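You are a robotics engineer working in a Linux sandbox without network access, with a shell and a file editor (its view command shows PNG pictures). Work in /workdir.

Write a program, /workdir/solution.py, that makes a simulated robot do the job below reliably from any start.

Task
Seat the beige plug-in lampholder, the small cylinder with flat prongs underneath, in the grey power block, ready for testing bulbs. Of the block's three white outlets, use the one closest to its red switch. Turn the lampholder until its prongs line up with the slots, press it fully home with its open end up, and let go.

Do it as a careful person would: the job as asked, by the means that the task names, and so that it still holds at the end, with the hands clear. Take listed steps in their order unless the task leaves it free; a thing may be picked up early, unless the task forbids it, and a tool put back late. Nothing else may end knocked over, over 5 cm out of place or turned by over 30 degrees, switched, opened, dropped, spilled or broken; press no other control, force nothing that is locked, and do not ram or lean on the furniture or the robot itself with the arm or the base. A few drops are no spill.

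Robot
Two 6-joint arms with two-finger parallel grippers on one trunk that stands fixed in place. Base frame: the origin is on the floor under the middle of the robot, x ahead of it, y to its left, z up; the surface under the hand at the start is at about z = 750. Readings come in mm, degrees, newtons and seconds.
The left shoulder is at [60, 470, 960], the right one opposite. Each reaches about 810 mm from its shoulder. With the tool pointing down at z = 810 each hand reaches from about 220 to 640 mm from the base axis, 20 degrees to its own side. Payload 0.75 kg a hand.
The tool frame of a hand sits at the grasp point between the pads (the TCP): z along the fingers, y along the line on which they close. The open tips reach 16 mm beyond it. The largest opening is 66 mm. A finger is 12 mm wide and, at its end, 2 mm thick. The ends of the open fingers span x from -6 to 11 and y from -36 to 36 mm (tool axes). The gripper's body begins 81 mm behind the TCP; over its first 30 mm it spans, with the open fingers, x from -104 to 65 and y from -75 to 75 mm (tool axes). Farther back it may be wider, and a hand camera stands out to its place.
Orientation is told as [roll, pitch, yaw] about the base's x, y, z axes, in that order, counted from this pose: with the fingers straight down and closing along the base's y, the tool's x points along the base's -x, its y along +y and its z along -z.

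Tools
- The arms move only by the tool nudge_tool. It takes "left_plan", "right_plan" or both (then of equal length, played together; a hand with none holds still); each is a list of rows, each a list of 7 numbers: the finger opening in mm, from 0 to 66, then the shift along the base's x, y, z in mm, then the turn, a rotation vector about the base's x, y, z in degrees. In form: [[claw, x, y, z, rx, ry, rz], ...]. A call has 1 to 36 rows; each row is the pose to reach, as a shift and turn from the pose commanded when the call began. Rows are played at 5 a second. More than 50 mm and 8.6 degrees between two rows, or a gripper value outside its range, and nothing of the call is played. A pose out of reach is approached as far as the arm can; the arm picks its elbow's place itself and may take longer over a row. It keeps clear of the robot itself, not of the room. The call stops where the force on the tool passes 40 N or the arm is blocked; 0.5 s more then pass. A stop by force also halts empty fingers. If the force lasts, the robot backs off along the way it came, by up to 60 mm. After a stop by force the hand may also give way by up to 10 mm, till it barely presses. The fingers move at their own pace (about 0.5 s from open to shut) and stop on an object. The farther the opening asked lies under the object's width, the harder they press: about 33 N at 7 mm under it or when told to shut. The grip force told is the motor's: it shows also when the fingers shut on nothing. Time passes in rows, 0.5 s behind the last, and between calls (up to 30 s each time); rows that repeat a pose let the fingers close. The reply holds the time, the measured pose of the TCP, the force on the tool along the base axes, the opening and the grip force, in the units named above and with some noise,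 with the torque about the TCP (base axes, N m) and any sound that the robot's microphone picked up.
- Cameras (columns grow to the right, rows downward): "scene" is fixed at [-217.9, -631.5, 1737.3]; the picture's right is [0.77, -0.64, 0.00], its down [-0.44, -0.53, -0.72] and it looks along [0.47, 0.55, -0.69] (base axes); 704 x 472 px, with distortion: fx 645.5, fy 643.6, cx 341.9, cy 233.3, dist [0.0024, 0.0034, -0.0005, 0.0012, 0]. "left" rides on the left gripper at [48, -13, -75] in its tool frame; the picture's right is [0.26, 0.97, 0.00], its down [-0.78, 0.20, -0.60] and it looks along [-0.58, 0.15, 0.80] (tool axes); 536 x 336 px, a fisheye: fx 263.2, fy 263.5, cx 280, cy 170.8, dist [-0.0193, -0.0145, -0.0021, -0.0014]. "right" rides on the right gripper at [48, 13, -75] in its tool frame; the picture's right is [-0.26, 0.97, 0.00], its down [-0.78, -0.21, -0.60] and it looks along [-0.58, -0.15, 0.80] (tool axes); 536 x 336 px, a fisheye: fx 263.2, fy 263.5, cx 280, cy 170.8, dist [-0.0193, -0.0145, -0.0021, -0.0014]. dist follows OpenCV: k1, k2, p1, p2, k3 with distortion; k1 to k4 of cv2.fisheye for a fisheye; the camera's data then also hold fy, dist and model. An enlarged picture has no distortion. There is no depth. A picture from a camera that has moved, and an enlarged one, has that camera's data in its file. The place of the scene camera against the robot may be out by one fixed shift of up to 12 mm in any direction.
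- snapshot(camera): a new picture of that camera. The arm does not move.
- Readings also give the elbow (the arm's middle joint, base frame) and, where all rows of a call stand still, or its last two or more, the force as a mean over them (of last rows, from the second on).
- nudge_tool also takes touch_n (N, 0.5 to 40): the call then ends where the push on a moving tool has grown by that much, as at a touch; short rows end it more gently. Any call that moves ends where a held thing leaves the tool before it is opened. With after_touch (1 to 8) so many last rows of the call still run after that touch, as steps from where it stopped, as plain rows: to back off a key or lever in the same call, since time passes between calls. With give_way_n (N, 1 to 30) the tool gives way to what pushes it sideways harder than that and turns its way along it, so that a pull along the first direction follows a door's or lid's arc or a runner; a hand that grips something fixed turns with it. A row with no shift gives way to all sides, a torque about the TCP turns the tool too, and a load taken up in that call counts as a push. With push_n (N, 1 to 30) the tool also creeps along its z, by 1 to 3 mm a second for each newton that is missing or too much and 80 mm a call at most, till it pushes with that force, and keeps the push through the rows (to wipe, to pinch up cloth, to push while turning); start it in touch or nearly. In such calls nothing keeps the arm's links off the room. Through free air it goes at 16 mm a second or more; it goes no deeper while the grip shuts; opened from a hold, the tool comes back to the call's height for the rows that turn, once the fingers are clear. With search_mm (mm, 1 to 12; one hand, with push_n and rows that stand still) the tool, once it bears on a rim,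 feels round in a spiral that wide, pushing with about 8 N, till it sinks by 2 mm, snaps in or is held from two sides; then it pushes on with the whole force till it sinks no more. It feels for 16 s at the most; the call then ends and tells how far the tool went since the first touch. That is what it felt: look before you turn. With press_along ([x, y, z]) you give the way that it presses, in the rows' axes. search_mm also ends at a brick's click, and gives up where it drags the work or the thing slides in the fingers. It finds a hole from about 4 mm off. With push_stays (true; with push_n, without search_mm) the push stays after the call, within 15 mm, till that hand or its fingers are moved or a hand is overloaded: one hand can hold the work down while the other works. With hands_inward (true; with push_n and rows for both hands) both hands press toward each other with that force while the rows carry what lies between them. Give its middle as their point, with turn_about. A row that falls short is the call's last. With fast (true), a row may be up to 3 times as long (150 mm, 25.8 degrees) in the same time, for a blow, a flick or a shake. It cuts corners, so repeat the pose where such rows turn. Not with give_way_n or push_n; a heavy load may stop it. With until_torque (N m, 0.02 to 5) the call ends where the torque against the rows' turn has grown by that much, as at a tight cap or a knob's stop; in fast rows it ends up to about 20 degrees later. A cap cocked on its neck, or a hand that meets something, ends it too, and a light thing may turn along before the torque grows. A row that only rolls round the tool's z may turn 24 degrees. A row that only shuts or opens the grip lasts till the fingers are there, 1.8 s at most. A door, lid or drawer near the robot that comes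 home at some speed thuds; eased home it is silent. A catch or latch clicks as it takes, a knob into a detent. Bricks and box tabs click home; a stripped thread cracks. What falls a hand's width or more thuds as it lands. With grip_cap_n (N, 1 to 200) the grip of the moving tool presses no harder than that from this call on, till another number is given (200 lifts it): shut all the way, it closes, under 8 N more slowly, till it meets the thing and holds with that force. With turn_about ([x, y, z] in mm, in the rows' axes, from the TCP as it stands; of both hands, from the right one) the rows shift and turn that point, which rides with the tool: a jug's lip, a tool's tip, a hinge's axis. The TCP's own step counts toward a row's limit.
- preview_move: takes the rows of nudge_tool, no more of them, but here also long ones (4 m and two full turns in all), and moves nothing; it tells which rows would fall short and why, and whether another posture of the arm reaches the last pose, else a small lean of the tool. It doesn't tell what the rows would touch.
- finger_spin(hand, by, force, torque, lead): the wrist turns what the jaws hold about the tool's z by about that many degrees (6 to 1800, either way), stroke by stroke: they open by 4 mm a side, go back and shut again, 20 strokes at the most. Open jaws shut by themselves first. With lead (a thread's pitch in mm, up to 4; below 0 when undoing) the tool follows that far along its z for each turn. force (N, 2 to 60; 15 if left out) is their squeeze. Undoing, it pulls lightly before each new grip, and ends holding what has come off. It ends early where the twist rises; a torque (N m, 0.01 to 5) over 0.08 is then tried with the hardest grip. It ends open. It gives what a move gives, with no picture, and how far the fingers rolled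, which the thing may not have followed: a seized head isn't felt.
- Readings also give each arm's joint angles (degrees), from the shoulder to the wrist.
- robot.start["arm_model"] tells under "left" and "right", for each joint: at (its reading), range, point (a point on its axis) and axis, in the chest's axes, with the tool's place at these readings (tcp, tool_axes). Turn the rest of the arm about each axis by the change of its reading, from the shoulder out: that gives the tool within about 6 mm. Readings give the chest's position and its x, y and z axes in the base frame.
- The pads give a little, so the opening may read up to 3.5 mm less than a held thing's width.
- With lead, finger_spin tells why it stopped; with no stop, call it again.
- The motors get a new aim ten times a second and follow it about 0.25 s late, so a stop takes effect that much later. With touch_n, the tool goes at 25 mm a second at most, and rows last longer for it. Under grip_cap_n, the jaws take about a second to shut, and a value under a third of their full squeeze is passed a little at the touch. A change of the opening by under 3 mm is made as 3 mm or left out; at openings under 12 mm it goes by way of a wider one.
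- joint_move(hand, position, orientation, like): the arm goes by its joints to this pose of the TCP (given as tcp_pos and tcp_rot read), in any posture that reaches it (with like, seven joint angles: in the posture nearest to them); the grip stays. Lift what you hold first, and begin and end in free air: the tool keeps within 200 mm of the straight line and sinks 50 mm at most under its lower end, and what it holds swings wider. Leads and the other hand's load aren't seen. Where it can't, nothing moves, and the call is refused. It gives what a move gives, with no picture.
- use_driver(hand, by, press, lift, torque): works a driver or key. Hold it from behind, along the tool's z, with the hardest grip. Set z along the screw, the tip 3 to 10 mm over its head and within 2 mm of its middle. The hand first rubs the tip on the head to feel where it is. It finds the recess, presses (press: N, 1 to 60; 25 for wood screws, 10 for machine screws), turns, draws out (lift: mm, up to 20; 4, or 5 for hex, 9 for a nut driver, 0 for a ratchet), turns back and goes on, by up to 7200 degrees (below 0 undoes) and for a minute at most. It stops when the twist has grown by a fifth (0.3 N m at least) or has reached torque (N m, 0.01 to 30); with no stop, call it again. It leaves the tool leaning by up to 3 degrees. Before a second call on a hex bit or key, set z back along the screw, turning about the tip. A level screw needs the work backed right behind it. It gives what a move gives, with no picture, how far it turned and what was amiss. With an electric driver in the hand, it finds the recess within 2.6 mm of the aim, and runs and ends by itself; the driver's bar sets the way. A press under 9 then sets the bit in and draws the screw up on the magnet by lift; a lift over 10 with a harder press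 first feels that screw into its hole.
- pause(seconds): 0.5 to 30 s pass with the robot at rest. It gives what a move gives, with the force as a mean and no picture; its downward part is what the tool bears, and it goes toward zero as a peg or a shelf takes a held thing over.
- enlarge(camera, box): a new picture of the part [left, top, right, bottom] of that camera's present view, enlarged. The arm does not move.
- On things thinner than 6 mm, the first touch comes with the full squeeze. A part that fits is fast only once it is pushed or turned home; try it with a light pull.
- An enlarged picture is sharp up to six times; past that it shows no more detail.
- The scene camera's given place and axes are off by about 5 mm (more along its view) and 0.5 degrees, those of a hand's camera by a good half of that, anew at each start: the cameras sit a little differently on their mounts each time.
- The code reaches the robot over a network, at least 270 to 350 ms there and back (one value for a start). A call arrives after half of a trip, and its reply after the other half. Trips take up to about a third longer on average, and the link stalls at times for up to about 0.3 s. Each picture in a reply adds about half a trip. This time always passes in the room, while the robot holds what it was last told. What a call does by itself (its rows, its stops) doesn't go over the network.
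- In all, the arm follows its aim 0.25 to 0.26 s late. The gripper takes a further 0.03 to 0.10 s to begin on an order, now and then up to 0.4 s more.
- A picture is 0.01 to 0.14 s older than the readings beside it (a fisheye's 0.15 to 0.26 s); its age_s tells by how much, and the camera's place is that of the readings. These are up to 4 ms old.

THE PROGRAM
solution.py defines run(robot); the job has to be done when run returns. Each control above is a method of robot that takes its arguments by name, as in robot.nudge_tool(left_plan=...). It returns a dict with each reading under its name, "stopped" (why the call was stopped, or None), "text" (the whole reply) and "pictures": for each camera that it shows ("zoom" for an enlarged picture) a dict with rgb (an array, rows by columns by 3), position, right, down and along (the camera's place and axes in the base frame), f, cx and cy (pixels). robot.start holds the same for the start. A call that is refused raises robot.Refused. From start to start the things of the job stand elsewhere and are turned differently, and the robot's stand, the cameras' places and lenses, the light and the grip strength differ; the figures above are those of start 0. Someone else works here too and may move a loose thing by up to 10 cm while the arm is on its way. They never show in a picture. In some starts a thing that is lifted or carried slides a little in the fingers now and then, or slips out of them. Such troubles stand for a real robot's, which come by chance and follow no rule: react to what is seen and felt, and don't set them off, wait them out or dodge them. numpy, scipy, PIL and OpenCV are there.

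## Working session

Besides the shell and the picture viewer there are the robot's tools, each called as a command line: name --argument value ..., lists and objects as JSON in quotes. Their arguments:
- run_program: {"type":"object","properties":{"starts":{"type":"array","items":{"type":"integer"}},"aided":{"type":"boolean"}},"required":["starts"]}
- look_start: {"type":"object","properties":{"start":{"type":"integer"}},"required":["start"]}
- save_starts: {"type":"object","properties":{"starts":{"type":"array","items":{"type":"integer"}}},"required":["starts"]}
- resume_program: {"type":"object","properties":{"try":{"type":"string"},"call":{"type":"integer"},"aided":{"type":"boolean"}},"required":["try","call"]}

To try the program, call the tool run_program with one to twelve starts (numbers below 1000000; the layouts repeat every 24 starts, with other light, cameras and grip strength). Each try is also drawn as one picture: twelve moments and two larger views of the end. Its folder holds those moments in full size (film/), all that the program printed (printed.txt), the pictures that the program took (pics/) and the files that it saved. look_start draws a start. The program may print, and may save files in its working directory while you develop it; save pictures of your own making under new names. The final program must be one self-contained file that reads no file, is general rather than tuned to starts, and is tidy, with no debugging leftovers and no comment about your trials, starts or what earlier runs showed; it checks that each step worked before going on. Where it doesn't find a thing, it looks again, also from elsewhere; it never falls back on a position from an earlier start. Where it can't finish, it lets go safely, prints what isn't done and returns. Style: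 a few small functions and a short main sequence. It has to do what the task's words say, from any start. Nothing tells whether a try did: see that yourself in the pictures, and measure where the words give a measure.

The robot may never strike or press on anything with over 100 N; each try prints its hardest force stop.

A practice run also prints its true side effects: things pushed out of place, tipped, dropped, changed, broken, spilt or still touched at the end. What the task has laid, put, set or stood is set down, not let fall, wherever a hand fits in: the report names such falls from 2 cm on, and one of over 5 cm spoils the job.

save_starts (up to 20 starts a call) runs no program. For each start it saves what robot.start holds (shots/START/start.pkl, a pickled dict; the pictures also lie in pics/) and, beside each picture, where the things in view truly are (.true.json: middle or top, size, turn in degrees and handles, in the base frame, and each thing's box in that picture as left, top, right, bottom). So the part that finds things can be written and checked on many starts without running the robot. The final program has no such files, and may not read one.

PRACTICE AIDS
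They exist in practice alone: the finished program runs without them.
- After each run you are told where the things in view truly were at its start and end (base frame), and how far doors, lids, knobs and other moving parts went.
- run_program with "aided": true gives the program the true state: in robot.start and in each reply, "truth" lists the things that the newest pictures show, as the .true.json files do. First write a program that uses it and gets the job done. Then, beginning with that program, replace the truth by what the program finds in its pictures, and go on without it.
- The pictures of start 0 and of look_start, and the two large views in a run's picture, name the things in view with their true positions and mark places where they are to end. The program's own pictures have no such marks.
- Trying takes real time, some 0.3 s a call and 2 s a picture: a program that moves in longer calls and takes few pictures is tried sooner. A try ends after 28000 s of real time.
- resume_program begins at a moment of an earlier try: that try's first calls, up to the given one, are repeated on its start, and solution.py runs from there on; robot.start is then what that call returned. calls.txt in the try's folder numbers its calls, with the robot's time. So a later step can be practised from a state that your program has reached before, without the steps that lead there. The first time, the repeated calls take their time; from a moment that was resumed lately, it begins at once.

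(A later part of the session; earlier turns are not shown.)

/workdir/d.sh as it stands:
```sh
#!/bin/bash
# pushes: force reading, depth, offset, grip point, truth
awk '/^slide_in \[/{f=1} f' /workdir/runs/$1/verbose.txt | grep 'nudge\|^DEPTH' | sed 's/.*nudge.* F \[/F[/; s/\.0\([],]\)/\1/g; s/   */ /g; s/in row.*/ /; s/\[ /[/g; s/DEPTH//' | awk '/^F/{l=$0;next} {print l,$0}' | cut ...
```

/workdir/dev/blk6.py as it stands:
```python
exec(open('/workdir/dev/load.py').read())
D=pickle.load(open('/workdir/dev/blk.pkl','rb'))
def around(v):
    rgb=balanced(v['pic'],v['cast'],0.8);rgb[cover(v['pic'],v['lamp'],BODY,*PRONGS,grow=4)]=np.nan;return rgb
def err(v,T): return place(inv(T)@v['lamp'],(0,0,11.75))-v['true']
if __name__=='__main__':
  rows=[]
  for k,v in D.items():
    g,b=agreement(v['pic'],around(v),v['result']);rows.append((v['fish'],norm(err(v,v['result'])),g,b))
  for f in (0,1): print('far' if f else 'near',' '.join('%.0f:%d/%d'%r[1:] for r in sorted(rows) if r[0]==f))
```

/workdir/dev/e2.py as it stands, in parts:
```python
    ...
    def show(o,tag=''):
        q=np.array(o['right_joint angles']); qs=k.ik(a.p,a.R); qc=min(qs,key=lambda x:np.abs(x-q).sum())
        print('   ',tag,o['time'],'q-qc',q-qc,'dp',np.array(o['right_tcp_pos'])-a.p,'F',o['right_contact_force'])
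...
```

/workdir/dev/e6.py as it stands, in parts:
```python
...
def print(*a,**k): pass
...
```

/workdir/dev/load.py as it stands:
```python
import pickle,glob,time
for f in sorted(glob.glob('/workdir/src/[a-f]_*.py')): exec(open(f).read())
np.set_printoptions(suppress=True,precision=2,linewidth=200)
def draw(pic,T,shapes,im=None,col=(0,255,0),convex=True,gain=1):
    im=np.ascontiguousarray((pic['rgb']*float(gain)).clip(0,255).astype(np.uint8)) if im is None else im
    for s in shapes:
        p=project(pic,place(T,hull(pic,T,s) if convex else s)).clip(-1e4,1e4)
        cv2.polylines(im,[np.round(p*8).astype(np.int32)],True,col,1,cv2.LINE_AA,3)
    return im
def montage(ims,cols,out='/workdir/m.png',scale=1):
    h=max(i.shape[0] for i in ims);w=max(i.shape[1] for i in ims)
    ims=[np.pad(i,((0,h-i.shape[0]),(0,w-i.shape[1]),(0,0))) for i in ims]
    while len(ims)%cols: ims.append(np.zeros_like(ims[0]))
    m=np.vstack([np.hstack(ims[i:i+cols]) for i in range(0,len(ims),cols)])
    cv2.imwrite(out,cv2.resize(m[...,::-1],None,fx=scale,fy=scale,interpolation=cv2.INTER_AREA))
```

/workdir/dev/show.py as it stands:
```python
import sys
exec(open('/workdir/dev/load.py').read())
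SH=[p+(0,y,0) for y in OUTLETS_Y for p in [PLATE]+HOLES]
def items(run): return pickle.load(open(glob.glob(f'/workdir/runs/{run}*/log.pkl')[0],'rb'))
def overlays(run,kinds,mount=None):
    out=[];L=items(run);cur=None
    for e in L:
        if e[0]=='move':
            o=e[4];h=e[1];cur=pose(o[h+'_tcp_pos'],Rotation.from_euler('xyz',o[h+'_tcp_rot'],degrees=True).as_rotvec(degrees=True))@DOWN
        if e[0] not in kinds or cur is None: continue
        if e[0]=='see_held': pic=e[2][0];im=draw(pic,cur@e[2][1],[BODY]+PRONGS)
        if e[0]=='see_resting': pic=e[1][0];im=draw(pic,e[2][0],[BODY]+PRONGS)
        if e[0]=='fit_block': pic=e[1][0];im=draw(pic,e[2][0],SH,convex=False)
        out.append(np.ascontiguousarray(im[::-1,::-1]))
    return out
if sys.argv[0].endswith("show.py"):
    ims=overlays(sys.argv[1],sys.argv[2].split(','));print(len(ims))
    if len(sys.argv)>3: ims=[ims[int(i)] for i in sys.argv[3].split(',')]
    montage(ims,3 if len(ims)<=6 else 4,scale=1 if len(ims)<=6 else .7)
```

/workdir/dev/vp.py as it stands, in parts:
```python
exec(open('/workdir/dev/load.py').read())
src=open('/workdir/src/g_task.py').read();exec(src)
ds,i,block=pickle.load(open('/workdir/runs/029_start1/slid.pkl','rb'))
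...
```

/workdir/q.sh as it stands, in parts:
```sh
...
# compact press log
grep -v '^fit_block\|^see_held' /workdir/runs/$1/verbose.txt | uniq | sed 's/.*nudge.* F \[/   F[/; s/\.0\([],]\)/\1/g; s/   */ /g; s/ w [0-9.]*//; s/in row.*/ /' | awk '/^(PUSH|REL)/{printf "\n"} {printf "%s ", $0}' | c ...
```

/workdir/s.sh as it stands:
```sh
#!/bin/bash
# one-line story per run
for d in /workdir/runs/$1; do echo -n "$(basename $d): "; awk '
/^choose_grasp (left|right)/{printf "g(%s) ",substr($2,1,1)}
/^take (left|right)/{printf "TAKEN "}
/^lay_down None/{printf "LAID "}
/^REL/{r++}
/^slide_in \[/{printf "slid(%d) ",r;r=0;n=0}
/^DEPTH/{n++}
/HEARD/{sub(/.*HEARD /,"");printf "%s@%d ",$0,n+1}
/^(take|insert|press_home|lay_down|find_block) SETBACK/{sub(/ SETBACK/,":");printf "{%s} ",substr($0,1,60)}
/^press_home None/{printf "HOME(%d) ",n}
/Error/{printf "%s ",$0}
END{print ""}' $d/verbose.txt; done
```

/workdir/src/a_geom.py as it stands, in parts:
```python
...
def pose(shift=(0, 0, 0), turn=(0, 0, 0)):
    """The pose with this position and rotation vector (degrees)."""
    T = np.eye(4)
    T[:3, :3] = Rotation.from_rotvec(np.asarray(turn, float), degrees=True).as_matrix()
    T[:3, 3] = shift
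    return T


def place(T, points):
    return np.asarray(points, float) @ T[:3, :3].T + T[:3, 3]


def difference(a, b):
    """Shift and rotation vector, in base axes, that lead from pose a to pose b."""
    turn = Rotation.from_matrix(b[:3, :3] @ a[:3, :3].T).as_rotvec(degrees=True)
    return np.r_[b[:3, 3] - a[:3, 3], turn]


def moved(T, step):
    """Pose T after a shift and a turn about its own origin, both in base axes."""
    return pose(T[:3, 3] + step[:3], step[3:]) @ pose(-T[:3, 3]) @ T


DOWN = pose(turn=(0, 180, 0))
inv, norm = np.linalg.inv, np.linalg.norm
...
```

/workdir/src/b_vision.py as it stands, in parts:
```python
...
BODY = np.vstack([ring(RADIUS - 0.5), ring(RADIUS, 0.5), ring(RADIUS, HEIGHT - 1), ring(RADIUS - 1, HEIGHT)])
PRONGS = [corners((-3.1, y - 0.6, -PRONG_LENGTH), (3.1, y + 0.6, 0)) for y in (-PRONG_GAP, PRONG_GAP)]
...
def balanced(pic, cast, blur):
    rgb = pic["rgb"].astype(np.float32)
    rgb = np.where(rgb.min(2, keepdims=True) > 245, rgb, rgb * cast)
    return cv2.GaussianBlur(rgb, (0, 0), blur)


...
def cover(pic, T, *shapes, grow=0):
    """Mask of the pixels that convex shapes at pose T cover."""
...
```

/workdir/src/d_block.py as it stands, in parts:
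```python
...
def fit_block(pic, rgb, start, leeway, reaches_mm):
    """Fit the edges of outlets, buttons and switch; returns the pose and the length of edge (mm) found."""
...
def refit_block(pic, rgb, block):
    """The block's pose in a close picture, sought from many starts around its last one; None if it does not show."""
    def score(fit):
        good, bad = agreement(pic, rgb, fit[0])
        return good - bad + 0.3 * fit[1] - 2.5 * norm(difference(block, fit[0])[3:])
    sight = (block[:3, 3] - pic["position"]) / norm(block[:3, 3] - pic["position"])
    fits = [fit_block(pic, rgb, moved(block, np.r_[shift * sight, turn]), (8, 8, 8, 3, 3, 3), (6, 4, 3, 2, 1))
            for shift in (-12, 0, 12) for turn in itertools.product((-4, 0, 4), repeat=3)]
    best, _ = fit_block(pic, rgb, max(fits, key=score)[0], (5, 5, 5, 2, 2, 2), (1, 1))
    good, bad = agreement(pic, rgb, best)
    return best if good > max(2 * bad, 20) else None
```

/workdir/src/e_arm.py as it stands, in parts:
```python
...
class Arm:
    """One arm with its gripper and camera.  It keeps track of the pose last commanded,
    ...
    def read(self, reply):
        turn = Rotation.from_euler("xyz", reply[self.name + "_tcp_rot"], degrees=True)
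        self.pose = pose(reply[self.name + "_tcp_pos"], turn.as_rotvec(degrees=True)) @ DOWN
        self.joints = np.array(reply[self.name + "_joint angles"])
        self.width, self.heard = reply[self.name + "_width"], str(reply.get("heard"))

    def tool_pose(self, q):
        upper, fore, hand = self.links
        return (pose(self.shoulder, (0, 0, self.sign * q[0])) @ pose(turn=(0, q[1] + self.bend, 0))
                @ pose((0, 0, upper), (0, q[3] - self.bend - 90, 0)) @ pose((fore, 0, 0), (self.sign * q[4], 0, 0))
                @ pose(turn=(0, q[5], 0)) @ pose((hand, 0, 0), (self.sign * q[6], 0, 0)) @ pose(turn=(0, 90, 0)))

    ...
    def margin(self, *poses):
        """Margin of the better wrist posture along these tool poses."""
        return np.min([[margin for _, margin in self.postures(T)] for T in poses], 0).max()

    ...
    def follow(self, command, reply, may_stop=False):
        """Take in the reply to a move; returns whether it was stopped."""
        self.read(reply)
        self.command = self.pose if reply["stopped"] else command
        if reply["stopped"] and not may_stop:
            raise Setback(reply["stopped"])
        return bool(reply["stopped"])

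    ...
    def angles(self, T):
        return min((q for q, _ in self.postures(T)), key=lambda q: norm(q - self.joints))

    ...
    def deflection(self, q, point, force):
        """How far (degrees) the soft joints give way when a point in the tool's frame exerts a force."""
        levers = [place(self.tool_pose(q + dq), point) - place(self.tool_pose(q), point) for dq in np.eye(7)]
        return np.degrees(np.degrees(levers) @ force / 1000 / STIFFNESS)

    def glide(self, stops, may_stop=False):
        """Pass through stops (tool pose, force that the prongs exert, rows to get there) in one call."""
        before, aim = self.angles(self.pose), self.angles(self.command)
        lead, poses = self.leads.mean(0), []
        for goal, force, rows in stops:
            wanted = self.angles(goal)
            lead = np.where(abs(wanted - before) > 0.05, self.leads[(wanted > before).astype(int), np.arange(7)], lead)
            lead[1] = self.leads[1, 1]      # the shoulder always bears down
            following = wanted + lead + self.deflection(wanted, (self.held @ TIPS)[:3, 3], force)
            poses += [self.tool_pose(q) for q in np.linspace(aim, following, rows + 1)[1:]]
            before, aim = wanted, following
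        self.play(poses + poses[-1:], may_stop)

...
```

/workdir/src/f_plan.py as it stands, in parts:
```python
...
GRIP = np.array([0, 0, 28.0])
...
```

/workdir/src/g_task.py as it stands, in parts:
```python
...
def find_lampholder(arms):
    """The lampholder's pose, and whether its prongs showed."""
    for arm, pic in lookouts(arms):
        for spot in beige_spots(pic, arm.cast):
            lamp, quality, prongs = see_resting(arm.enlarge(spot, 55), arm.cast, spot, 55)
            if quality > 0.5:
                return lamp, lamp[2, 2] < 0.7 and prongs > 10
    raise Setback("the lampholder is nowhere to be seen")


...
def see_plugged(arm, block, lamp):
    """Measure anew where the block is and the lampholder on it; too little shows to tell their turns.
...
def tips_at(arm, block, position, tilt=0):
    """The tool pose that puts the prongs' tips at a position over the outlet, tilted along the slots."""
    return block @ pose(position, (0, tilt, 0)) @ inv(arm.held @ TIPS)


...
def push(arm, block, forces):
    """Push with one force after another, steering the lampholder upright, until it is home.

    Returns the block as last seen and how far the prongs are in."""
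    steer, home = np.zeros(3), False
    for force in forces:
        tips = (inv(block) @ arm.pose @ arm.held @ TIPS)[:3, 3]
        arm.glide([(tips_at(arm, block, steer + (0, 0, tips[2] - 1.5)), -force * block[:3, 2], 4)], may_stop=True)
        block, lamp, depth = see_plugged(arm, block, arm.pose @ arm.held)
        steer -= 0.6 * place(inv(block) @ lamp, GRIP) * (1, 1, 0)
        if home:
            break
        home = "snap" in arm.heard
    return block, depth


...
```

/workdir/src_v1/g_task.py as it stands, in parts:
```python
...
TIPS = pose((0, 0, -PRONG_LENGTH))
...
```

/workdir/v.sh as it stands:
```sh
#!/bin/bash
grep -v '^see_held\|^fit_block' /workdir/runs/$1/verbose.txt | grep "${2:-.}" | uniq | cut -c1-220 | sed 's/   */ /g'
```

```bash
cd /workdir && cat > dev/t6.py <<'E'
exec(open('/workdir/dev/load.py').read())
import sys
run=sys.argv[1];t0,t1=float(sys.argv[2]),float(sys.argv[3])
L=pickle.load(open(f'runs/{run}/log.pkl','rb'));ds,i,block=pickle.load(open(f'runs/{run}/slid.pkl','rb'))
a=Arm.__new__(Arm);a.__dict__.update(ds[i]);print(np.delete(a.leads,2,1));cmd=None;seen=False
for e in L:
    if e[0]!='move' or e[1]!=a.name: continue
    o=e[4];P=pose(o[a.name+'_tcp_pos'],Rotation.from_euler('xyz',o[a.name+'_tcp_rot'],degrees=True).as_rotvec(degrees=True))@DOWN
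    if not seen:
        if norm(difference(P,a.pose))<1e-6: seen=True;cmd=a.command
        continue
    if e[2]!='nudge_tool': break
    cmd=P if o['stopped'] else moved(cmd,np.array(e[3][a.name+'_plan'][-1][1:]))
    a.joints=np.array(o[a.name+'_joint angles'])
    if t0<=o['time']<=t1: print(o['time'],'q',np.delete(a.angles(P),2).round(1),'lag',np.delete(a.angles(cmd)-a.angles(P),2).round(1),'dcmd',(cmd[:3,3]-P[:3,3]).round(0),'margin %.0f'%a.margin(P))
E
python3 dev/t6.py 033_start6 100 146
```

```text
[[-0.11 -2.52 -1.08 -0.02 -0.18 -0.07]
 [ 0.11 -0.19  0.08  0.37  0.22  0.15]]
100.5 q [ 41.4  49.5  67.7  41.5  36.5 -68.1] lag [-0.1 -0.6  1.3 -0.9 -0.3  0.2] dcmd [-2. -5. -2.] margin 16
103.0 q [ 41.4  49.1  68.5  41.4  35.9 -68.6] lag [-0.4  0.5  0.9 -1.   0.1 -0. ] dcmd [ -1.  -9. -13.] margin 17
105.5 q [ 41.4  48.9  69.   41.7  35.5 -68.9] lag [-0.6  1.3  0.5 -1.7  0.8  0.6] dcmd [ -2. -11. -20.] margin 17
108.0 q [ 41.4  49.2  68.3  40.9  36.3 -68.3] lag [-0.7  1.6 -0.  -1.3  0.7  0.2] dcmd [  1. -10. -20.] margin 17
110.4 q [ 41.4  49.2  68.2  40.7  36.3 -68.2] lag [-0.8  2.3  0.2 -1.6  0.6  0.1] dcmd [ -0. -13. -29.] margin 17
112.9 q [ 41.4  49.3  68.1  40.6  36.5 -68.4] lag [-0.9  2.9  0.5 -2.   0.7  0.5] dcmd [ -1. -17. -37.] margin 17
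115.4 q [ 41.4  49.2  68.1  40.2  36.5 -67.8] lag [-1.1  3.5  0.4 -2.   1.   0.1] dcmd [ -2. -20. -44.] margin 17
117.8 q [ 41.4  49.5  67.6  39.8  37.1 -67.3] lag [-1.2  3.8  0.7 -1.6  0.7 -0.2] dcmd [ -3. -21. -48.] margin 17
120.3 q [ 41.3  49.5  67.5  39.9  37.2 -67.4] lag [-1.2  4.2  0.6 -2.   0.9 -0.1] dcmd [ -4. -23. -53.] margin 16
122.8 q [ 41.3  49.8  67.   39.7  37.8 -67.3] lag [-1.2  4.5  0.8 -2.3  0.6  0.2] dcmd [ -4. -25. -57.] margin 16
125.0 q [ 41.4  49.9  66.7  39.1  38.  -66.2] lag [0. 0. 0. 0. 0. 0.] dcmd [0. 0. 0.] margin 16
127.5 q [ 41.2  49.9  66.8  39.6  38.1 -67.4] lag [-1.3  5.2  1.  -2.7  0.7  0.4] dcmd [ -6. -29. -67.] margin 16
130.0 q [ 41.2  49.9  66.7  39.4  38.2 -67.2] lag [-1.3  5.4  0.8 -2.9  0.7  0.6] dcmd [ -6. -28. -67.] margin 16
132.8 q [ 41.2  50.   66.4  39.3  38.4 -67. ] lag [ 0.  -0.3 -0.3  0.3 -0.2 -0.1] dcmd [2. 2. 6.] margin 16
134.7 q [ 41.2  50.   66.5  39.6  38.4 -67.2] lag [ 0.  -0.3 -0.3  0.1 -0.1  0.1] dcmd [2. 2. 5.] margin 16
136.7 q [ 39.8  42.1  71.3  38.7  40.7 -67.1] lag [-0.2 -1.8  0.9  0.3 -0.1 -0.3] dcmd [ 1. -2. 14.] margin 24
139.4 q [ 41.3  47.7  68.6  41.6  35.8 -69.3] lag [ 0.   1.1 -0.8  0.  -0.1  0.2] dcmd [ 1.  1. -7.] margin 18
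140.6 q [ 41.3  47.9  69.2  41.7  35.6 -69. ] lag [ 0.   1.1 -0.1 -0.3  0.2  0.1] dcmd [ -2.  -2. -13.] margin 18
141.8 q [ 41.3  48.1  68.9  41.5  35.6 -69. ] lag [-0.1  1.2 -1.1 -0.3  0.5  0.1] dcmd [ 1.  0. -7.] margin 18
143.7 q [ 41.3  48.3  68.3  41.2  36.2 -68.8] lag [-0.   1.  -0.5 -0.  -0.1 -0.1] dcmd [ 1. -0. -8.] margin 18
145.5 q [ 41.3  47.8  69.6  42.4  35.3 -69.9] lag [-0.9  3.1  0.9 -2.1  1.   0.6] dcmd [ -5. -19. -43.] margin 18
```

```bash
cd /workdir && python3 - <<'E'
import pickle,glob
seen=set()
for r in sorted(glob.glob('runs/0[23]*/log.pkl')):
    for e in pickle.load(open(r,'rb')):
        if e[0]=='move' and e[4]['stopped']:
            o=e[4];k=o['stopped'][22:50]
            print(r[5:16],o[e[1]+'_contact_force'],o['stopped'][:60])
            if k not in seen: seen.add(k);print('   TEXT',o['stopped'],[x for x in o if not x.startswith(('left','right'))])
E
```

```text
022_start1/ [-0.5, 0.7, -5.2] stopped in row 12 (right hand): the force on the tool change
   TEXT stopped in row 12 (right hand): the force on the tool changed by as much as was asked; the commanded pose now lies on the row's line, as far along as the tool got ['stopped', 'text', 'time', 'chest position', 'chest axes', 'stopped in row 12 (right hand)', 'truth']
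022_start2/ [0.9, 0.1, -0.2] stopped in row 7 (right hand): the force on the tool passed 
   TEXT stopped in row 7 (right hand): the force on the tool passed its limit at 40 N (the readings are from after the stop); the commanded pose is now the measured one ['stopped', 'text', 'time', 'chest position', 'chest axes', 'stops so far', 'stopped in row 7 (right hand)', 'truth']
022_start2/ [7.3, 1.6, 2.1] stopped in row 4 (right hand): the force on the tool passed 
022_start2/ [10.3, 6.0, -0.1] stopped in row 4 (right hand): the force on the tool passed 
022_start2/ [11.2, 4.6, 2.0] stopped in row 4 (right hand): the force on the tool passed 
022_start2/ [12.4, 5.2, 2.0] stopped in row 5 (right hand): the force on the tool passed 
022_start2/ [4.5, 0.5, 4.4] stopped in row 4 (right hand): the force on the tool passed 
022_start4/ [-0.8, 0.6, 0.7] stopped in row 3 (left hand): the force on the tool passed i
   TEXT stopped in row 3 (left hand): the force on the tool passed its limit at 40 N (the readings are from after the stop); the commanded pose is now the measured one ['stopped', 'text', 'time', 'chest position', 'chest axes', 'stops so far', 'stopped in row 3 (left hand)', 'truth']
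026_start4/ [9.6, -10.1, -4.4] stopped in row 4 (left hand): the force on the tool changed 
028_start1/ [-9.1, 14.0, -1.6] stopped in row 2 (left hand): the force on the tool changed 
028_start1/ [-4.6, -6.7, -0.4] stopped in row 5 (right hand): the force on the tool passed 
029_start1/ [2.9, -7.1, -5.0] stopped in row 10 (left hand): the force on the tool changed
029_start2/ [4.6, -5.3, -2.2] stopped in row 14 (left hand): the force on the tool changed
030_start1/ [-3.6, -2.9, 1.1] stopped in row 5 (right hand): the force on the tool passed 
032_start3/ [5.9, -4.5, -0.5] stopped in row 4 (left hand): the force on the tool passed i
032_start3/ [9.1, -5.0, 0.2] stopped in row 5 (left hand): the force on the tool passed i
032_start5/ [-3.1, 3.3, 2.2] stopped in row 5 (left hand): the force on the tool passed i
033_start3/ [-5.0, 3.6, 0.7] stopped in row 5 (left hand): the force on the tool passed i
033_start3/ [-6.8, 4.9, 1.6] stopped in row 5 (left hand): the force on the tool passed i
033_start6/ [-2.2, -3.3, 0.6] stopped in row 4 (right hand): the force on the tool passed 
033_start8/ [-4.0, 5.4, 0.4] stopped in row 5 (left hand): the force on the tool passed i
033_start9/ [-2.7, -7.9, -2.3] stopped in row 12 (right hand): the force on the tool change
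```

```bash
cd /workdir && cat > dev/t7.py <<'E'
exec(open('/workdir/dev/show.py').read())
L=items(sys.argv[1]);ims=[]
for i,e in enumerate(L):
    if e[0]=='move':
        o=e[4];h=e[1];cur=pose(o[h+'_tcp_pos'],Rotation.from_euler('xyz',o[h+'_tcp_rot'],degrees=True).as_rotvec(degrees=True))@DOWN
    if e[0]=='fit_block': block=e[2][0];kind=e[1][2]
    if e[0]=='see_held' and L[i+1][0] not in('fit_block','snapshot') or e[0]=='see_held' and L[i+1][0]=='snapshot' and L[i+2][0]=='move':
        lamp=cur@e[2][1]
        if norm(lamp[:3,3]-block[:3,3])>50: continue
        pic=e[2][0];rgb=balanced(pic,e[1][-1],0.8);rgb[cover(pic,lamp,BODY,*PRONGS,grow=4)]=np.nan
        _a=agreement;got=[]
        def agreement(p,r,T): x=_a(p,r,T);got.append((T,x));return x
        refit_block(pic,rgb,block);agreement=_a
        print(got[-1][1],difference(block,got[-1][0]),'start',_a(pic,rgb,block))
        ims.append(np.ascontiguousarray(draw(pic,got[-1][0],SH,convex=False)[::-1,::-1]))
montage(ims,len(ims))
E
python3 dev/t7.py 033_start6
```

```text
(np.int64(53), np.int64(49)) [-4.7   3.75 -2.79 -0.41 -3.13  0.15] start (np.int64(6), np.int64(88))
```

View /workdir/m.png

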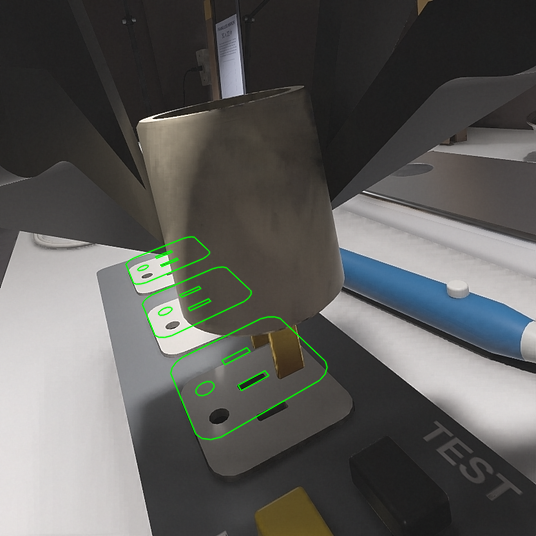

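```bash
cd /workdir && python3 dev/mkblk.py >/dev/null; cat > dev/blk10.py <<'E'
__name__='x';exec(open('/workdir/dev/blk6.py').read())
import sys;cv2.setNumThreads(1)
def scorer(pic,rgb,block):
    def score(fit):
        good,bad=agreement(pic,rgb,fit[0]);return good-bad+0.3*fit[1]-2.5*norm(difference(block,fit[0])[3:])
    return score
def fin(pic,rgb,T):
    best,_=fit_block(pic,rgb,T,(5,5,5,2,2,2),(1,1));good,bad=agreement(pic,rgb,best)
    return best if good>max(2*bad,20) else None
def V1(pic,rgb,block): return refit_block(pic,rgb,block)
def V2(pic,rgb,block):
    score=scorer(pic,rgb,block);best=block;cube=np.array(list(itertools.product((0,-1,1),repeat=3)))
    for steps in (np.c_[8*cube,0*cube],np.c_[0*cube,4*cube],np.c_[4*cube,0*cube]):
        best=max((fit_block(pic,rgb,moved(best,s),(8,8,8,3,3,3),(6,4,3,2,1)) for s in steps),key=score)[0]
    return fin(pic,rgb,best)
def V3(pic,rgb,block):
    score=scorer(pic,rgb,block);best=block
    rng=np.random.default_rng(0)
    for spread in (1,1,0.5):
        steps=np.vstack([np.zeros(6),spread*rng.uniform(-1,1,(30,6))*(12,12,12,5,5,5)])
        best=max((fit_block(pic,rgb,moved(best,s),(8,8,8,3,3,3),(6,4,3,2,1)) for s in steps),key=score)[0]
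    return fin(pic,rgb,best)
rng=np.random.default_rng(1);cases=[]
for k,v in D.items():
    if v['fish']: continue
    g,b=agreement(v['pic'],around(v),v['result'])
    if g>3*b and norm(err(v,v['result']))<2.5: cases.append((k,v,moved(v['result'],rng.normal(0,1,6)*(6,6,6,2.5,2.5,2.5))))
cases=cases[::2] if len(cases)>50 else cases
for name in sys.argv[1:]:
    t=time.time();res=[]
    for k,v,s in cases:
        T=globals()[name](v['pic'],around(v),s)
        res.append('none' if T is None else 'ok' if norm(difference(T,v['result'])[:3])<2 and norm(difference(T,v['result'])[3:])<2 else 'off%s'%difference(T,v['result']).round(0))
    print(name,len(cases),'ok',res.count('ok'),'none',res.count('none'),[r for r in res if r[:3]=='off'],'%.1fs'%((time.time()-t)/len(cases)),flush=True)
E
export OMP_NUM_THREADS=1; (python3 dev/blk10.py V1 V2 &  python3 dev/blk10.py V3; wait)
```

```text
V1 47 ok 27 none 15 ['off[ 1.  5. -1. -0. -2. -0.]', 'off[-7. 11.  8.  3. -4.  3.]', 'off[ 0. -3.  1. -6.  1. -2.]', 'off[ 1.  1. -2. -2. -1. -1.]', 'off[ 2. -1.  2. -1.  1.  4.]'] 2.9s
V3 47 ok 45 none 1 ['off[ 1.  2. -2.  0. -1. -0.]'] 3.4s
V2 47 ok 46 none 0 ['off[ 1.  2. -2.  0. -1. -1.]'] 3.0s
```

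```bash
cd /workdir && python3 - <<'E'
s=open('src/d_block.py').read()
a=s.index('    sight = (block[:3, 3] - pic');b=s.index('    good, bad = agreement(pic, rgb, best)')
s=s[:a]+'''    best, cube = block, np.array(list(itertools.product((0, -1, 1), repeat=3)))
    for shift, turn in ((8, 0), (0, 4), (4, 0)):
        starts = [moved(best, step) for step in np.c_[shift * cube, turn * cube]]
        best, _ = max((fit_block(pic, rgb, T, (8, 8, 8, 3, 3, 3), (6, 4, 3, 2, 1)) for T in starts), key=score)
    best, _ = fit_block(pic, rgb, best, (5, 5, 5, 2, 2, 2), (1, 1))
'''+s[b:]
open('src/d_block.py','w').write(s)
s=open('src/e_arm.py').read()
s=s.replace('''        self.command = self.pose if reply["stopped"] else command
''','''        relaxed = self.tool_pose(self.angles(self.pose) + self.leads.mean(0))
        self.command = relaxed if reply["stopped"] else command
''')
s=s.replace('''"""Pass through stops (tool pose, force that the prongs exert, rows to get there) in one call."""''','''"""Pass through stops (tool pose, force that the grip exerts, rows to get there) in one call."""''')
s=s.replace("self.deflection(wanted, (self.held @ TIPS)[:3, 3], force)","self.deflection(wanted, place(self.held, GRIP), force)")
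open('src/e_arm.py','w').write(s)
s=open('src/g_task.py').read()
old=s[s.index("    steer, home = np.zeros(3), False"):s.index("        if home:")]
s=s.replace(old,'''    sideways, home = np.zeros(2), False
    for force in forces:
        goal = tips_at(arm, block, (0, 0, (inv(block) @ arm.pose @ arm.held @ TIPS)[2, 3] - 1.5))
        arm.glide([(goal, block[:3, :3] @ np.r_[sideways, -force], 4)], may_stop=True)
        block, lamp, depth = see_plugged(arm, block, arm.pose @ arm.held)
        sideways = np.clip(sideways - 0.8 * place(inv(block) @ lamp, GRIP)[:2] * min(force / 12, 1), -8, 8)
''')
open('src/g_task.py','w').write(s)
E
./mk.sh /dev/null
```

```text
(no output)
```

run_program --starts '[6,3,11,13,14]' --aided true

```text
start 6: the program ran to its end; ended at 134 s after 86 calls; force stops 0; side effects: none; picture: runs/034_start6/film.png
truly, at the start (base frame, mm): plug-in lampholder middle [273.0, -58.0, 778.0], turned 160.0 degrees; right bench outlet middle [490.0, 5.0, 781.0], turned -90.0 degrees; dimmer knob middle [490.0, -163.0, 797.0], turned to 135.0 degrees (shut -135.0, open 135.0); power block switch middle [490.0, -92.0, 794.0], turned to -12.0 degrees (shut -12.0, open 12.0); pliers middle [433.0, -199.0, 758.0], turned 88.0 degrees; reset button middle [480.0, -34.0, 792.0], slid to -0.0 (shut 0.0, open 3.0); test button middle [500.0, -34.0, 792.0], slid to -0.0 (shut 0.0, open 3.0); insulating tape middle [500.0, -272.0, 759.0], turned -90.0 degrees; cross screwdriver middle [595.0, -175.0, 765.0], turned -84.0 degrees; battery cap middle [575.0, 123.0, 759.0], turned 99.0 degrees; voltage pen middle [585.0, 50.0, 759.0], turned 99.0 degrees; outlet tester middle [578.0, 209.0, 763.0], turned -107.0 degrees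; chrome cover plate middle [700.0, -30.0, 760.0], turned -90.0 degrees; sponge middle [600.0, -470.0, 816.0]
truly, at the end (base frame, mm): plug-in lampholder middle [490.0, 5.0, 803.0], turned 91.0 degrees; right bench outlet middle [490.0, 5.0, 781.0], turned -90.0 degrees; reset button middle [480.0, -34.0, 792.0], slid to -0.0 (shut 0.0, open 3.0); test button middle [500.0, -34.0, 792.0], slid to -0.0 (shut 0.0, open 3.0); power block switch middle [490.0, -92.0, 794.0], turned to -12.0 degrees (shut -12.0, open 12.0); dimmer knob middle [490.0, -163.0, 797.0], turned to 135.0 degrees (shut -135.0, open 135.0); voltage pen button middle [588.0, 36.0, 770.0], slid to -0.0 (shut 0.0, open 2.0); voltage pen middle [585.0, 50.0, 759.0], turned 99.0 degrees; cross screwdriver middle [595.0, -175.0, 765.0], turned -84.0 degrees; pliers middle [433.0, -199.0, 758.0], turned 88.0 degrees; battery cap middle [575.0, 123.0, 759.0], turned 99.0 degrees; chrome cover plate middle [700.0, -30.0, 760.0], turned -90.0 degrees; insulating tape middle [500.0, -272.0, 759.0], turned -90.0 degrees; outlet tester middle [578.0, 209.0, 763.0], turned -107.0 degrees; fourth lampholder middle [529.0, 503.0, 767.0], turned to 0.0 degrees (shut -2.0, open 2.0); extension cord middle [442.0, 588.0, 754.0]
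truly, parts that move: dimmer knob turns from -135 (shut) to 135 (open) degrees: 135 at the start, 135 to 135 on the way, 135 at the end; power block switch turns from -12 (shut) to 12 (open) degrees: -12 at the start, -12 to -12 on the way, -12 at the end; reset button slides from 0 (shut) to 3 (open) mm: -0 at the start, -0 to -0 on the way, -0 at the end; test button slides from 0 (shut) to 3 (open) mm: -0 at the start, -0 to -0 on the way, -0 at the end; fourth lampholder turns from -2 (shut) to 2 (open) degrees: 0 at the start, 0 to 0 on the way, 0 at the end; voltage pen button slides from 0 (shut) to 2 (open) mm: -0 at the start, -0 to -0 on the way, -0 at the end
The lampholder is plugged in.

start 3: the program ran to its end; ended at 116 s after 75 calls; force stops 0; side effects: none; picture: runs/034_start3/film.png
truly, at the start (base frame, mm): plug-in lampholder middle [241.0, 167.0, 778.0], turned -149.0 degrees; right bench outlet middle [490.0, 5.0, 781.0], turned -90.0 degrees; power block switch middle [490.0, -92.0, 794.0], turned to -12.0 degrees (shut -12.0, open 12.0); reset button middle [480.0, -34.0, 792.0], slid to -0.0 (shut 0.0, open 3.0); dimmer knob middle [490.0, -163.0, 797.0], turned to 135.0 degrees (shut -135.0, open 135.0); test button middle [500.0, -34.0, 792.0], slid to -0.0 (shut 0.0, open 3.0); pliers middle [433.0, -199.0, 758.0], turned 88.0 degrees; insulating tape middle [500.0, -272.0, 759.0], turned -90.0 degrees; cross screwdriver middle [595.0, -175.0, 765.0], turned -84.0 degrees; voltage pen button middle [588.0, 36.0, 770.0], slid to -0.0 (shut 0.0, open 2.0); voltage pen middle [585.0, 50.0, 759.0], turned 99.0 degrees; battery cap middle [575.0, 123.0, 759.0], turned 99.0 degrees; chrome cover plate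 middle [700.0, -30.0, 760.0], turned -90.0 degrees; outlet tester middle [578.0, 209.0, 763.0], turned -107.0 degrees
truly, at the end (base frame, mm): plug-in lampholder middle [490.0, 5.0, 803.0], turned -89.0 degrees; right bench outlet middle [490.0, 5.0, 781.0], turned -90.0 degrees; reset button middle [480.0, -34.0, 792.0], slid to -0.0 (shut 0.0, open 3.0); test button middle [500.0, -34.0, 792.0], slid to -0.0 (shut 0.0, open 3.0); voltage pen button middle [588.0, 36.0, 770.0], slid to -0.0 (shut 0.0, open 2.0); voltage pen middle [585.0, 50.0, 759.0], turned 99.0 degrees; power block switch middle [490.0, -92.0, 794.0], turned to -12.0 degrees (shut -12.0, open 12.0); battery cap middle [575.0, 123.0, 759.0], turned 99.0 degrees; outlet tester middle [578.0, 209.0, 763.0], turned -107.0 degrees; dimmer knob middle [490.0, -163.0, 797.0], turned to 135.0 degrees (shut -135.0, open 135.0); chrome cover plate middle [700.0, -30.0, 760.0], turned -90.0 degrees; cross screwdriver middle [595.0, -175.0, 765.0], turned -84.0 degrees; pliers middle [433.0, -199.0, 758.0], turned 88.0 degrees; insulating tape middle [500.0, -272.0, 759.0], turned -90.0 degrees; sponge middle [600.0, -470.0, 816.0]; parts dish middle [840.0, 95.0, 771.0], turned -90.0 degrees
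truly, parts that move: power block switch turns from -12 (shut) to 12 (open) degrees: -12 at the start, -12 to -12 on the way, -12 at the end; reset button slides from 0 (shut) to 3 (open) mm: -0 at the start, -0 to -0 on the way, -0 at the end; dimmer knob turns from -135 (shut) to 135 (open) degrees: 135 at the start, 135 to 135 on the way, 135 at the end; test button slides from 0 (shut) to 3 (open) mm: -0 at the start, -0 to -0 on the way, -0 at the end; voltage pen button slides from 0 (shut) to 2 (open) mm: -0 at the start, -0 to -0 on the way, -0 at the end; fourth lampholder turns from -2 (shut) to 2 (open) degrees: 0 at the start, 0 to 0 on the way, 0 at the end
The lampholder is plugged in.

start 11: the program ran to its end; ended at 654 s after 412 calls; force stops 0; side effects: none; picture: runs/034_start11/film.png
truly, at the start (base frame, mm): plug-in lampholder middle [416.0, 81.0, 778.0], turned -33.0 degrees; right bench outlet middle [540.0, 5.0, 781.0], turned -90.0 degrees; dimmer knob middle [540.0, -163.0, 797.0], turned to 135.0 degrees (shut -135.0, open 135.0); power block switch middle [540.0, -92.0, 794.0], turned to -12.0 degrees (shut -12.0, open 12.0); pliers middle [483.0, -199.0, 758.0], turned 88.0 degrees; reset button middle [530.0, -34.0, 792.0], slid to -0.0 (shut 0.0, open 3.0); test button middle [550.0, -34.0, 792.0], slid to -0.0 (shut 0.0, open 3.0); insulating tape middle [550.0, -272.0, 759.0], turned -90.0 degrees; outlet tester middle [628.0, 209.0, 763.0], turned -107.0 degrees; battery cap middle [625.0, 123.0, 759.0], turned 99.0 degrees; cross screwdriver middle [645.0, -175.0, 765.0], turned -84.0 degrees; voltage pen middle [635.0, 50.0, 759.0], turned 99.0 degrees
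truly, at the end (base frame, mm): plug-in lampholder middle [539.0, 5.0, 803.0], turned -90.0 degrees; right bench outlet middle [540.0, 5.0, 781.0], turned -90.0 degrees; reset button middle [530.0, -34.0, 792.0], slid to -0.0 (shut 0.0, open 3.0); test button middle [550.0, -34.0, 792.0], slid to -0.0 (shut 0.0, open 3.0); voltage pen button middle [638.0, 36.0, 770.0], slid to -0.0 (shut 0.0, open 2.0); voltage pen middle [635.0, 50.0, 759.0], turned 99.0 degrees; power block switch middle [540.0, -92.0, 794.0], turned to -12.0 degrees (shut -12.0, open 12.0); battery cap middle [625.0, 123.0, 759.0], turned 99.0 degrees; outlet tester middle [628.0, 209.0, 763.0], turned -107.0 degrees; dimmer knob middle [540.0, -163.0, 797.0], turned to 135.0 degrees (shut -135.0, open 135.0); chrome cover plate middle [750.0, -30.0, 760.0], turned -90.0 degrees; cross screwdriver middle [645.0, -175.0, 765.0], turned -84.0 degrees; pliers middle [483.0, -199.0, 758.0], turned 88.0 degrees; insulating tape middle [550.0, -272.0, 759.0], turned -90.0 degrees; sponge middle [650.0, -470.0, 816.0]; parts dish middle [890.0, 95.0, 771.0], turned -90.0 degrees
truly, parts that move: dimmer knob turns from -135 (shut) to 135 (open) degrees: 135 at the start, 135 to 135 on the way, 135 at the end; power block switch turns from -12 (shut) to 12 (open) degrees: -12 at the start, -12 to -12 on the way, -12 at the end; reset button slides from 0 (shut) to 3 (open) mm: -0 at the start, -0 to -0 on the way, -0 at the end; test button slides from 0 (shut) to 3 (open) mm: -0 at the start, -0 to -0 on the way, -0 at the end; fourth lampholder turns from -2 (shut) to 2 (open) degrees: 0 at the start, 0 to 0 on the way, 0 at the end; voltage pen button slides from 0 (shut) to 2 (open) mm: -0 at the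 start, -0 to -0 on the way, -0 at the end
Setback: the lampholder keeps eluding the hand
Setback: the lampholder keeps eluding the hand
Setback: the lampholder keeps eluding the hand
Setback: the lampholder keeps eluding the hand
Setback: the lampholder keeps eluding the hand
Setback: the lampholder keeps eluding the hand
The lampholder is plugged in.

start 13: the program ran to its end; ended at 115 s after 77 calls; force stops 0; side effects: none; picture: runs/034_start13/film.png
truly, at the start (base frame, mm): plug-in lampholder middle [419.0, -23.0, 778.0], turned 28.0 degrees; right bench outlet middle [490.0, -95.0, 781.0], turned -90.0 degrees; reset button middle [480.0, -134.0, 792.0], slid to -0.0 (shut 0.0, open 3.0); test button middle [500.0, -134.0, 792.0], slid to -0.0 (shut 0.0, open 3.0); battery cap middle [575.0, 23.0, 759.0], turned 99.0 degrees; outlet tester middle [578.0, 109.0, 763.0], turned -107.0 degrees; voltage pen middle [585.0, -50.0, 759.0], turned 99.0 degrees; power block switch middle [490.0, -192.0, 794.0], turned to -12.0 degrees (shut -12.0, open 12.0); dimmer knob middle [490.0, -263.0, 797.0], turned to 135.0 degrees (shut -135.0, open 135.0); pliers middle [433.0, -299.0, 758.0], turned 88.0 degrees; insulating tape middle [500.0, -372.0, 759.0], turned -90.0 degrees; fourth lampholder middle [529.0, 403.0, 767.0], turned to 0.0 degrees (shut -2.0, open 2.0)
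truly, at the end (base frame, mm): plug-in lampholder middle [490.0, -95.0, 803.0], turned 91.0 degrees; right bench outlet middle [490.0, -95.0, 781.0], turned -90.0 degrees; reset button middle [480.0, -134.0, 792.0], slid to -0.0 (shut 0.0, open 3.0); test button middle [500.0, -134.0, 792.0], slid to -0.0 (shut 0.0, open 3.0); power block switch middle [490.0, -192.0, 794.0], turned to -12.0 degrees (shut -12.0, open 12.0); voltage pen button middle [588.0, -64.0, 770.0], slid to -0.0 (shut 0.0, open 2.0); voltage pen middle [585.0, -50.0, 759.0], turned 99.0 degrees; cross screwdriver middle [595.0, -275.0, 765.0], turned -84.0 degrees; pliers middle [433.0, -299.0, 758.0], turned 88.0 degrees; battery cap middle [575.0, 23.0, 759.0], turned 99.0 degrees; chrome cover plate middle [700.0, -130.0, 760.0], turned -90.0 degrees; insulating tape middle [500.0, -372.0, 759.0], turned -90.0 degrees; outlet tester middle [578.0, 109.0, 763.0], turned -107.0 degrees; fourth lampholder middle [529.0, 403.0, 767.0], turned to 0.0 degrees (shut -2.0, open 2.0); split cord end middle [438.0, 488.0, 752.0], turned -90.0 degrees; extension cord middle [442.0, 488.0, 754.0]
truly, parts that move: reset button slides from 0 (shut) to 3 (open) mm: -0 at the start, -0 to -0 on the way, -0 at the end; test button slides from 0 (shut) to 3 (open) mm: -0 at the start, -0 to -0 on the way, -0 at the end; power block switch turns from -12 (shut) to 12 (open) degrees: -12 at the start, -12 to -12 on the way, -12 at the end; dimmer knob turns from -135 (shut) to 135 (open) degrees: 135 at the start, 135 to 135 on the way, 135 at the end; fourth lampholder turns from -2 (shut) to 2 (open) degrees: 0 at the start, 0 to 0 on the way, 0 at the end; third lampholder turns from -2 (shut) to 2 (open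) degrees: 0 at the start, 0 to 0 on the way, 0 at the end; voltage pen button slides from 0 (shut) to 2 (open) mm: -0 at the start, -0 to -0 on the way, -0 at the end
Setback: it found no way there; nothing moved
The lampholder is plugged in.

start 14: the program ran to its end; ended at 172 s after 109 calls; force stops 0; side effects: none; picture: runs/034_start14/film.png
truly, at the start (base frame, mm): plug-in lampholder middle [232.0, 33.0, 778.0], turned 32.0 degrees; right bench outlet middle [490.0, -95.0, 781.0], turned -90.0 degrees; power block switch middle [490.0, -192.0, 794.0], turned to -12.0 degrees (shut -12.0, open 12.0); dimmer knob middle [490.0, -263.0, 797.0], turned to 135.0 degrees (shut -135.0, open 135.0); reset button middle [480.0, -134.0, 792.0], slid to -0.0 (shut 0.0, open 3.0); test button middle [500.0, -134.0, 792.0], slid to -0.0 (shut 0.0, open 3.0); pliers middle [433.0, -299.0, 758.0], turned 88.0 degrees; outlet tester middle [578.0, 109.0, 763.0], turned -107.0 degrees; insulating tape middle [500.0, -372.0, 759.0], turned -90.0 degrees; battery cap middle [575.0, 23.0, 759.0], turned 99.0 degrees; cross screwdriver middle [595.0, -275.0, 765.0], turned -84.0 degrees; voltage pen middle [585.0, -50.0, 759.0], turned 99.0 degrees; fourth lampholder middle [529.0, 403.0, 767.0], turned to 0.0 degrees (shut -2.0, open 2.0); chrome cover plate middle [700.0, -130.0, 760.0], turned -90.0 degrees
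truly, at the end (base frame, mm): plug-in lampholder middle [490.0, -95.0, 803.0], turned 90.0 degrees; right bench outlet middle [490.0, -95.0, 781.0], turned -90.0 degrees; reset button middle [480.0, -134.0, 792.0], slid to -0.0 (shut 0.0, open 3.0); power block switch middle [490.0, -192.0, 794.0], turned to -12.0 degrees (shut -12.0, open 12.0); test button middle [500.0, -134.0, 792.0], slid to -0.0 (shut 0.0, open 3.0); dimmer knob middle [490.0, -263.0, 797.0], turned to 135.0 degrees (shut -135.0, open 135.0); voltage pen button middle [588.0, -64.0, 770.0], slid to -0.0 (shut 0.0, open 2.0); pliers middle [433.0, -299.0, 758.0], turned 88.0 degrees; voltage pen middle [585.0, -50.0, 759.0], turned 99.0 degrees; cross screwdriver middle [595.0, -275.0, 765.0], turned -84.0 degrees; battery cap middle [575.0, 23.0, 759.0], turned 99.0 degrees; insulating tape middle [500.0, -372.0, 759.0], turned -90.0 degrees; chrome cover plate middle [700.0, -130.0, 760.0], turned -90.0 degrees; fourth lampholder middle [529.0, 403.0, 767.0], turned to 0.0 degrees (shut -2.0, open 2.0); outlet tester middle [578.0, 109.0, 763.0], turned -107.0 degrees; extension cord middle [442.0, 488.0, 754.0]
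truly, parts that move: power block switch turns from -12 (shut) to 12 (open) degrees: -12 at the start, -12 to -12 on the way, -12 at the end; dimmer knob turns from -135 (shut) to 135 (open) degrees: 135 at the start, 135 to 135 on the way, 135 at the end; reset button slides from 0 (shut) to 3 (open) mm: -0 at the start, -0 to -0 on the way, -0 at the end; test button slides from 0 (shut) to 3 (open) mm: -0 at the start, -0 to -0 on the way, -0 at the end; fourth lampholder turns from -2 (shut) to 2 (open) degrees: 0 at the start, 0 to 0 on the way, 0 at the end; voltage pen button slides from 0 (shut) to 2 (open) mm: -0 at the start, -0 to -0 on the way, -0 at the end
Setback: no arm can reach the lampholder
The lampholder is plugged in.
```

```bash
cd /workdir && ./s.sh '034*'; ./d.sh 034_start6 | sed 's/ grip [^]]*]//; s/ w [0-9.]*//'; ./d.sh 034_start3 | sed 's/ grip [^]]*]//; s/ w [0-9.]*//'
```

```text
034_start11: g(l) g(l) g(l) g(l) g(l) {take: the lampholder keeps eluding the hand} g(l) g(l) g(l) g(l) g(l) {take: the lampholder keeps eluding the hand} g(l) g(l) g(l) g(l) g(l) {take: the lampholder keeps eluding the hand} g(l) g(l) g(l) g(l) g(l) {take: the lampholder keeps eluding the hand} g(l) g(l) g(l) g(l) g(l) {take: the lampholder keeps eluding the hand} g(l) g(l) g(l) g(l) g(l) {take: the lampholder keeps eluding the hand} g(l) g(l) g(l) TAKEN slid(3) snap@10 HOME(12) 
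034_start13: g(r) g(r) TAKEN slid(3) snap@11 HOME(13) 
034_start14: g(l) {take: no arm can reach the lampholder} g(l) TAKEN LAID g(r) TAKEN slid(3) snap@8 HOME(10) 
034_start3: g(l) g(l) TAKEN slid(3) snap@10 HOME(12) 
034_start6: g(r) g(l) g(r) TAKEN slid(3) snap@11 HOME(13) 
F[12.9, 10.3, 5.8]   9.8 off [-0.3 0.4] ([490, 5, 809], 91, 1)
F[4.4, 5.4, 9.4]   10.0 off [-0.5 0.1] ([490, 5, 809], 91, 1)
F[-8.9, -4.1, 13.6]   10.1 off [-0.5 -0. ] ([490, 5, 808], 91, 0)
F[-4.1, -0.3, 16.2]   10.3 off [-0.2 -0.1] ([490, 5, 808], 91, 1)
F[-0.6, 2.5, 19.1]   11.0 off [-0.4 -0.4] ([490, 5, 808], 91, 0)
F[2.7, 5.4, 21.9]   11.3 off [-1.1 -0.2] ([489, 5, 807], 92, 1)
F[-8.1, 0.2, 23.6]   11.6 off [-0.5 -1.3] ([490, 4, 807], 91, 1)
F[-0.7, 4.2, 25.9]   12.1 off [-1.1 -1.3] ([489, 4, 807], 91, 1)
F[-2.2, 2.7, 26.3]   12.4 off [-0.7 -1.8] ([490, 4, 806], 91, 2)
F[-6.1, -1.6, 28.3]   14.4 off [-1.4 -1.9] ([489, 4, 804], 91, 2)
F[1.2, 1.8, 30.7] HEARD snap  15.5 off [-1.3 -1.4] ([489, 4, 803], 92, 2)
F[-3.7, -3.8, 31.8]   15.8 off [-0.5 -0.7] ([490, 5, 803], 91, 1)
F[13.5, 13.1, -7.9]   16.0 off [-0.4 -0.2] ([490, 5, 803], 91, 0)
F[14.9, -10.5, 4.7]   9.4 off [-0.1 -0.1] ([490, 4, 809], -90, 2)
F[8.9, -6.3, 9.7]   9.6 off [-0.4 0.8] ([490, 4, 808], -90, 1)
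F[-11.7, 8.4, 14.3]   9.9 off [-0.4 -0.2] ([490, 4, 808], -90, 2)
F[-1.6, -1.6, 15]   10.0 off [-0.4 -0.4] ([490, 4, 808], -90, 2)
F[7.7, -8, 19.1]   10.2 off [-0.7 -0.4] ([490, 4, 808], -90, 2)
F[-1.9, -4.8, 21.6]   11.3 off [-0.8 1. ] ([489, 5, 807], -90, 1)
F[4, -6.4, 26.2]   11.4 off [-0.8 1.2] ([489, 5, 807], -90, 1)
F[-2.6, -1.2, 27.9]   11.7 off [-0.7 1.2] ([490, 5, 807], -90, 1)
F[-1.1, -1.2, 27.2]   13.5 off [-2. 1.9] ([489, 5, 805], -90, 1)
F[-13.5, 6.3, 32.7] HEARD snap  15.3 off [-1.6 1.3] ([489, 5, 803], -90, 1)
F[-4, -2.2, 34]   15.8 off [-0.9 0.4] ([490, 5, 803], -90, 1)
F[14.8, -12.8, -8.8]   16.6 off [0.1 -0.1] ([490, 5, 803], -89, 0)
```

```bash
cd /workdir && ./v.sh 034_start11 '^see_resting\|^choose' | sed 's/see_resting//; s/ truth.*//' | sed -n '1,14p' ; echo; ./v.sh 034_start14 '^see_resting\|^choose\|SETB' | sed 's/see_resting//' | head -8; echo; ./v.sh 034_start13 'joint\|SETB\|^take\|^insert' | sed 's/ step None//; s/F \[.*//' | tail -9
```

```text
 [[550.6 -16.5 769.9] z[ 4. -100. -1.] yaw-178] 0.03 -60.21
 [[652.6 170.5 785.9] z[-57. 82. -1.] yaw-144] 0.04 -139.21
 [[415.3 91.5 773.3] z[ 0. -3. 100.] yaw89] 0.86 0.00
choose_grasp left [[411.3 91.5 794.5] z[ 80. -2. -60.] yaw89] False take 23.92 seat 5.28
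 [[422.4 81.2 772. ] z[ -2. 1. 100.] yaw91] 0.74 -35.72
 [[418.2 82. 773.9] z[ -2. 2. 100.] yaw90] 0.81 -29.95
 [[418.5 80.2 773.3] z[ -2. 2. 100.] yaw93] 0.73 -27.17
choose_grasp left [[416.6 83.7 794.5] z[ 37. -71. -60.] yaw28] True take 18.12 seat 14.20
 [[417.2 81.9 762.8] z[ 3. 1. 100.] yaw141] 0.81 7.07
 [[416.1 84.2 764.1] z[ 4. -0. 100.] yaw144] 0.77 -5.36
 [[416.1 83.9 765. ] z[ 3. 1. 100.] yaw144] 0.78 13.82
choose_grasp left [[412.2 84.7 794.5] z[ 78. -16. -60.] yaw79] True take 23.92 seat 14.20
 [[422.5 80.2 772. ] z[ -2. 1. 100.] yaw160] 0.74 -20.61
 [[418.6 80.7 774.5] z[ -2. 3. 100.] yaw153] 0.85 -21.82

 [[243.9 36.7 768.4] z[ -2. 1. 100.] yaw92] 0.86 0.00 truth ([232.0, 33.0, 778.0], 32.0, 0)
choose_grasp left [[246.9 39.4 794.5] z[-59. -54. -60.] yaw-48] False take 23.22 seat -72.98
 [[233.5 32.3 753.6] z[ 1. -2. 100.] yaw-135] 0.82 55.27 truth ([232.0, 33.0, 778.0], 32.0, 0)
 [[232.7 31.8 752.7] z[ 0. -4. 100.] yaw-142] 0.85 76.28 truth ([232.0, 33.0, 778.0], 32.0, 0)
 [[222.4 -32.1 752. ] z[-47. 88. 5.] yaw-144] 0.67 12.45 truth ([222.0, -18.0, 768.0], 73.0, 90)
choose_grasp SETBACK no arm can reach the lampholder
take SETBACK no arm can reach the lampholder
 [[244.2 -20.7 771.5] z[-34. 94. -4.] yaw-156] 0.75 256.12 truth ([231.0, -14.0, 768.0], -157.0, 90)

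 2 joint r 3.5 -> [330.8, -82.9, 1004.8] [-0.6, 15.4, 14.5] 
 4 joint r 6.5 -> [330.8, -82.1, 1004.9] [-0.5, 15.4, 14.6] 
 7 joint r 11.1 -> [341.7, -68.4, 895.6] [-3.1, -51.5, 21.8] 
 15 joint r 22.9 -> [344.6, -48.6, 910.5] [-0.9, -46.5, 14.9] 
take right
 31 joint r 43.2 -> [474.4, -37.2, 917.3] [-12.7, -54.6, 48.2] 
 35 joint r 46.1 -> [423.5, -23.0, 905.9] [-1.0, -52.5, 65.5] 
 36 joint r 47.4 -> [407.2, -69.5, 892.2] [-2.5, -45.9, 77.9] 
insert [[493.4 -92. 786.1] z[ -1. 2. 100.] yaw90]
```

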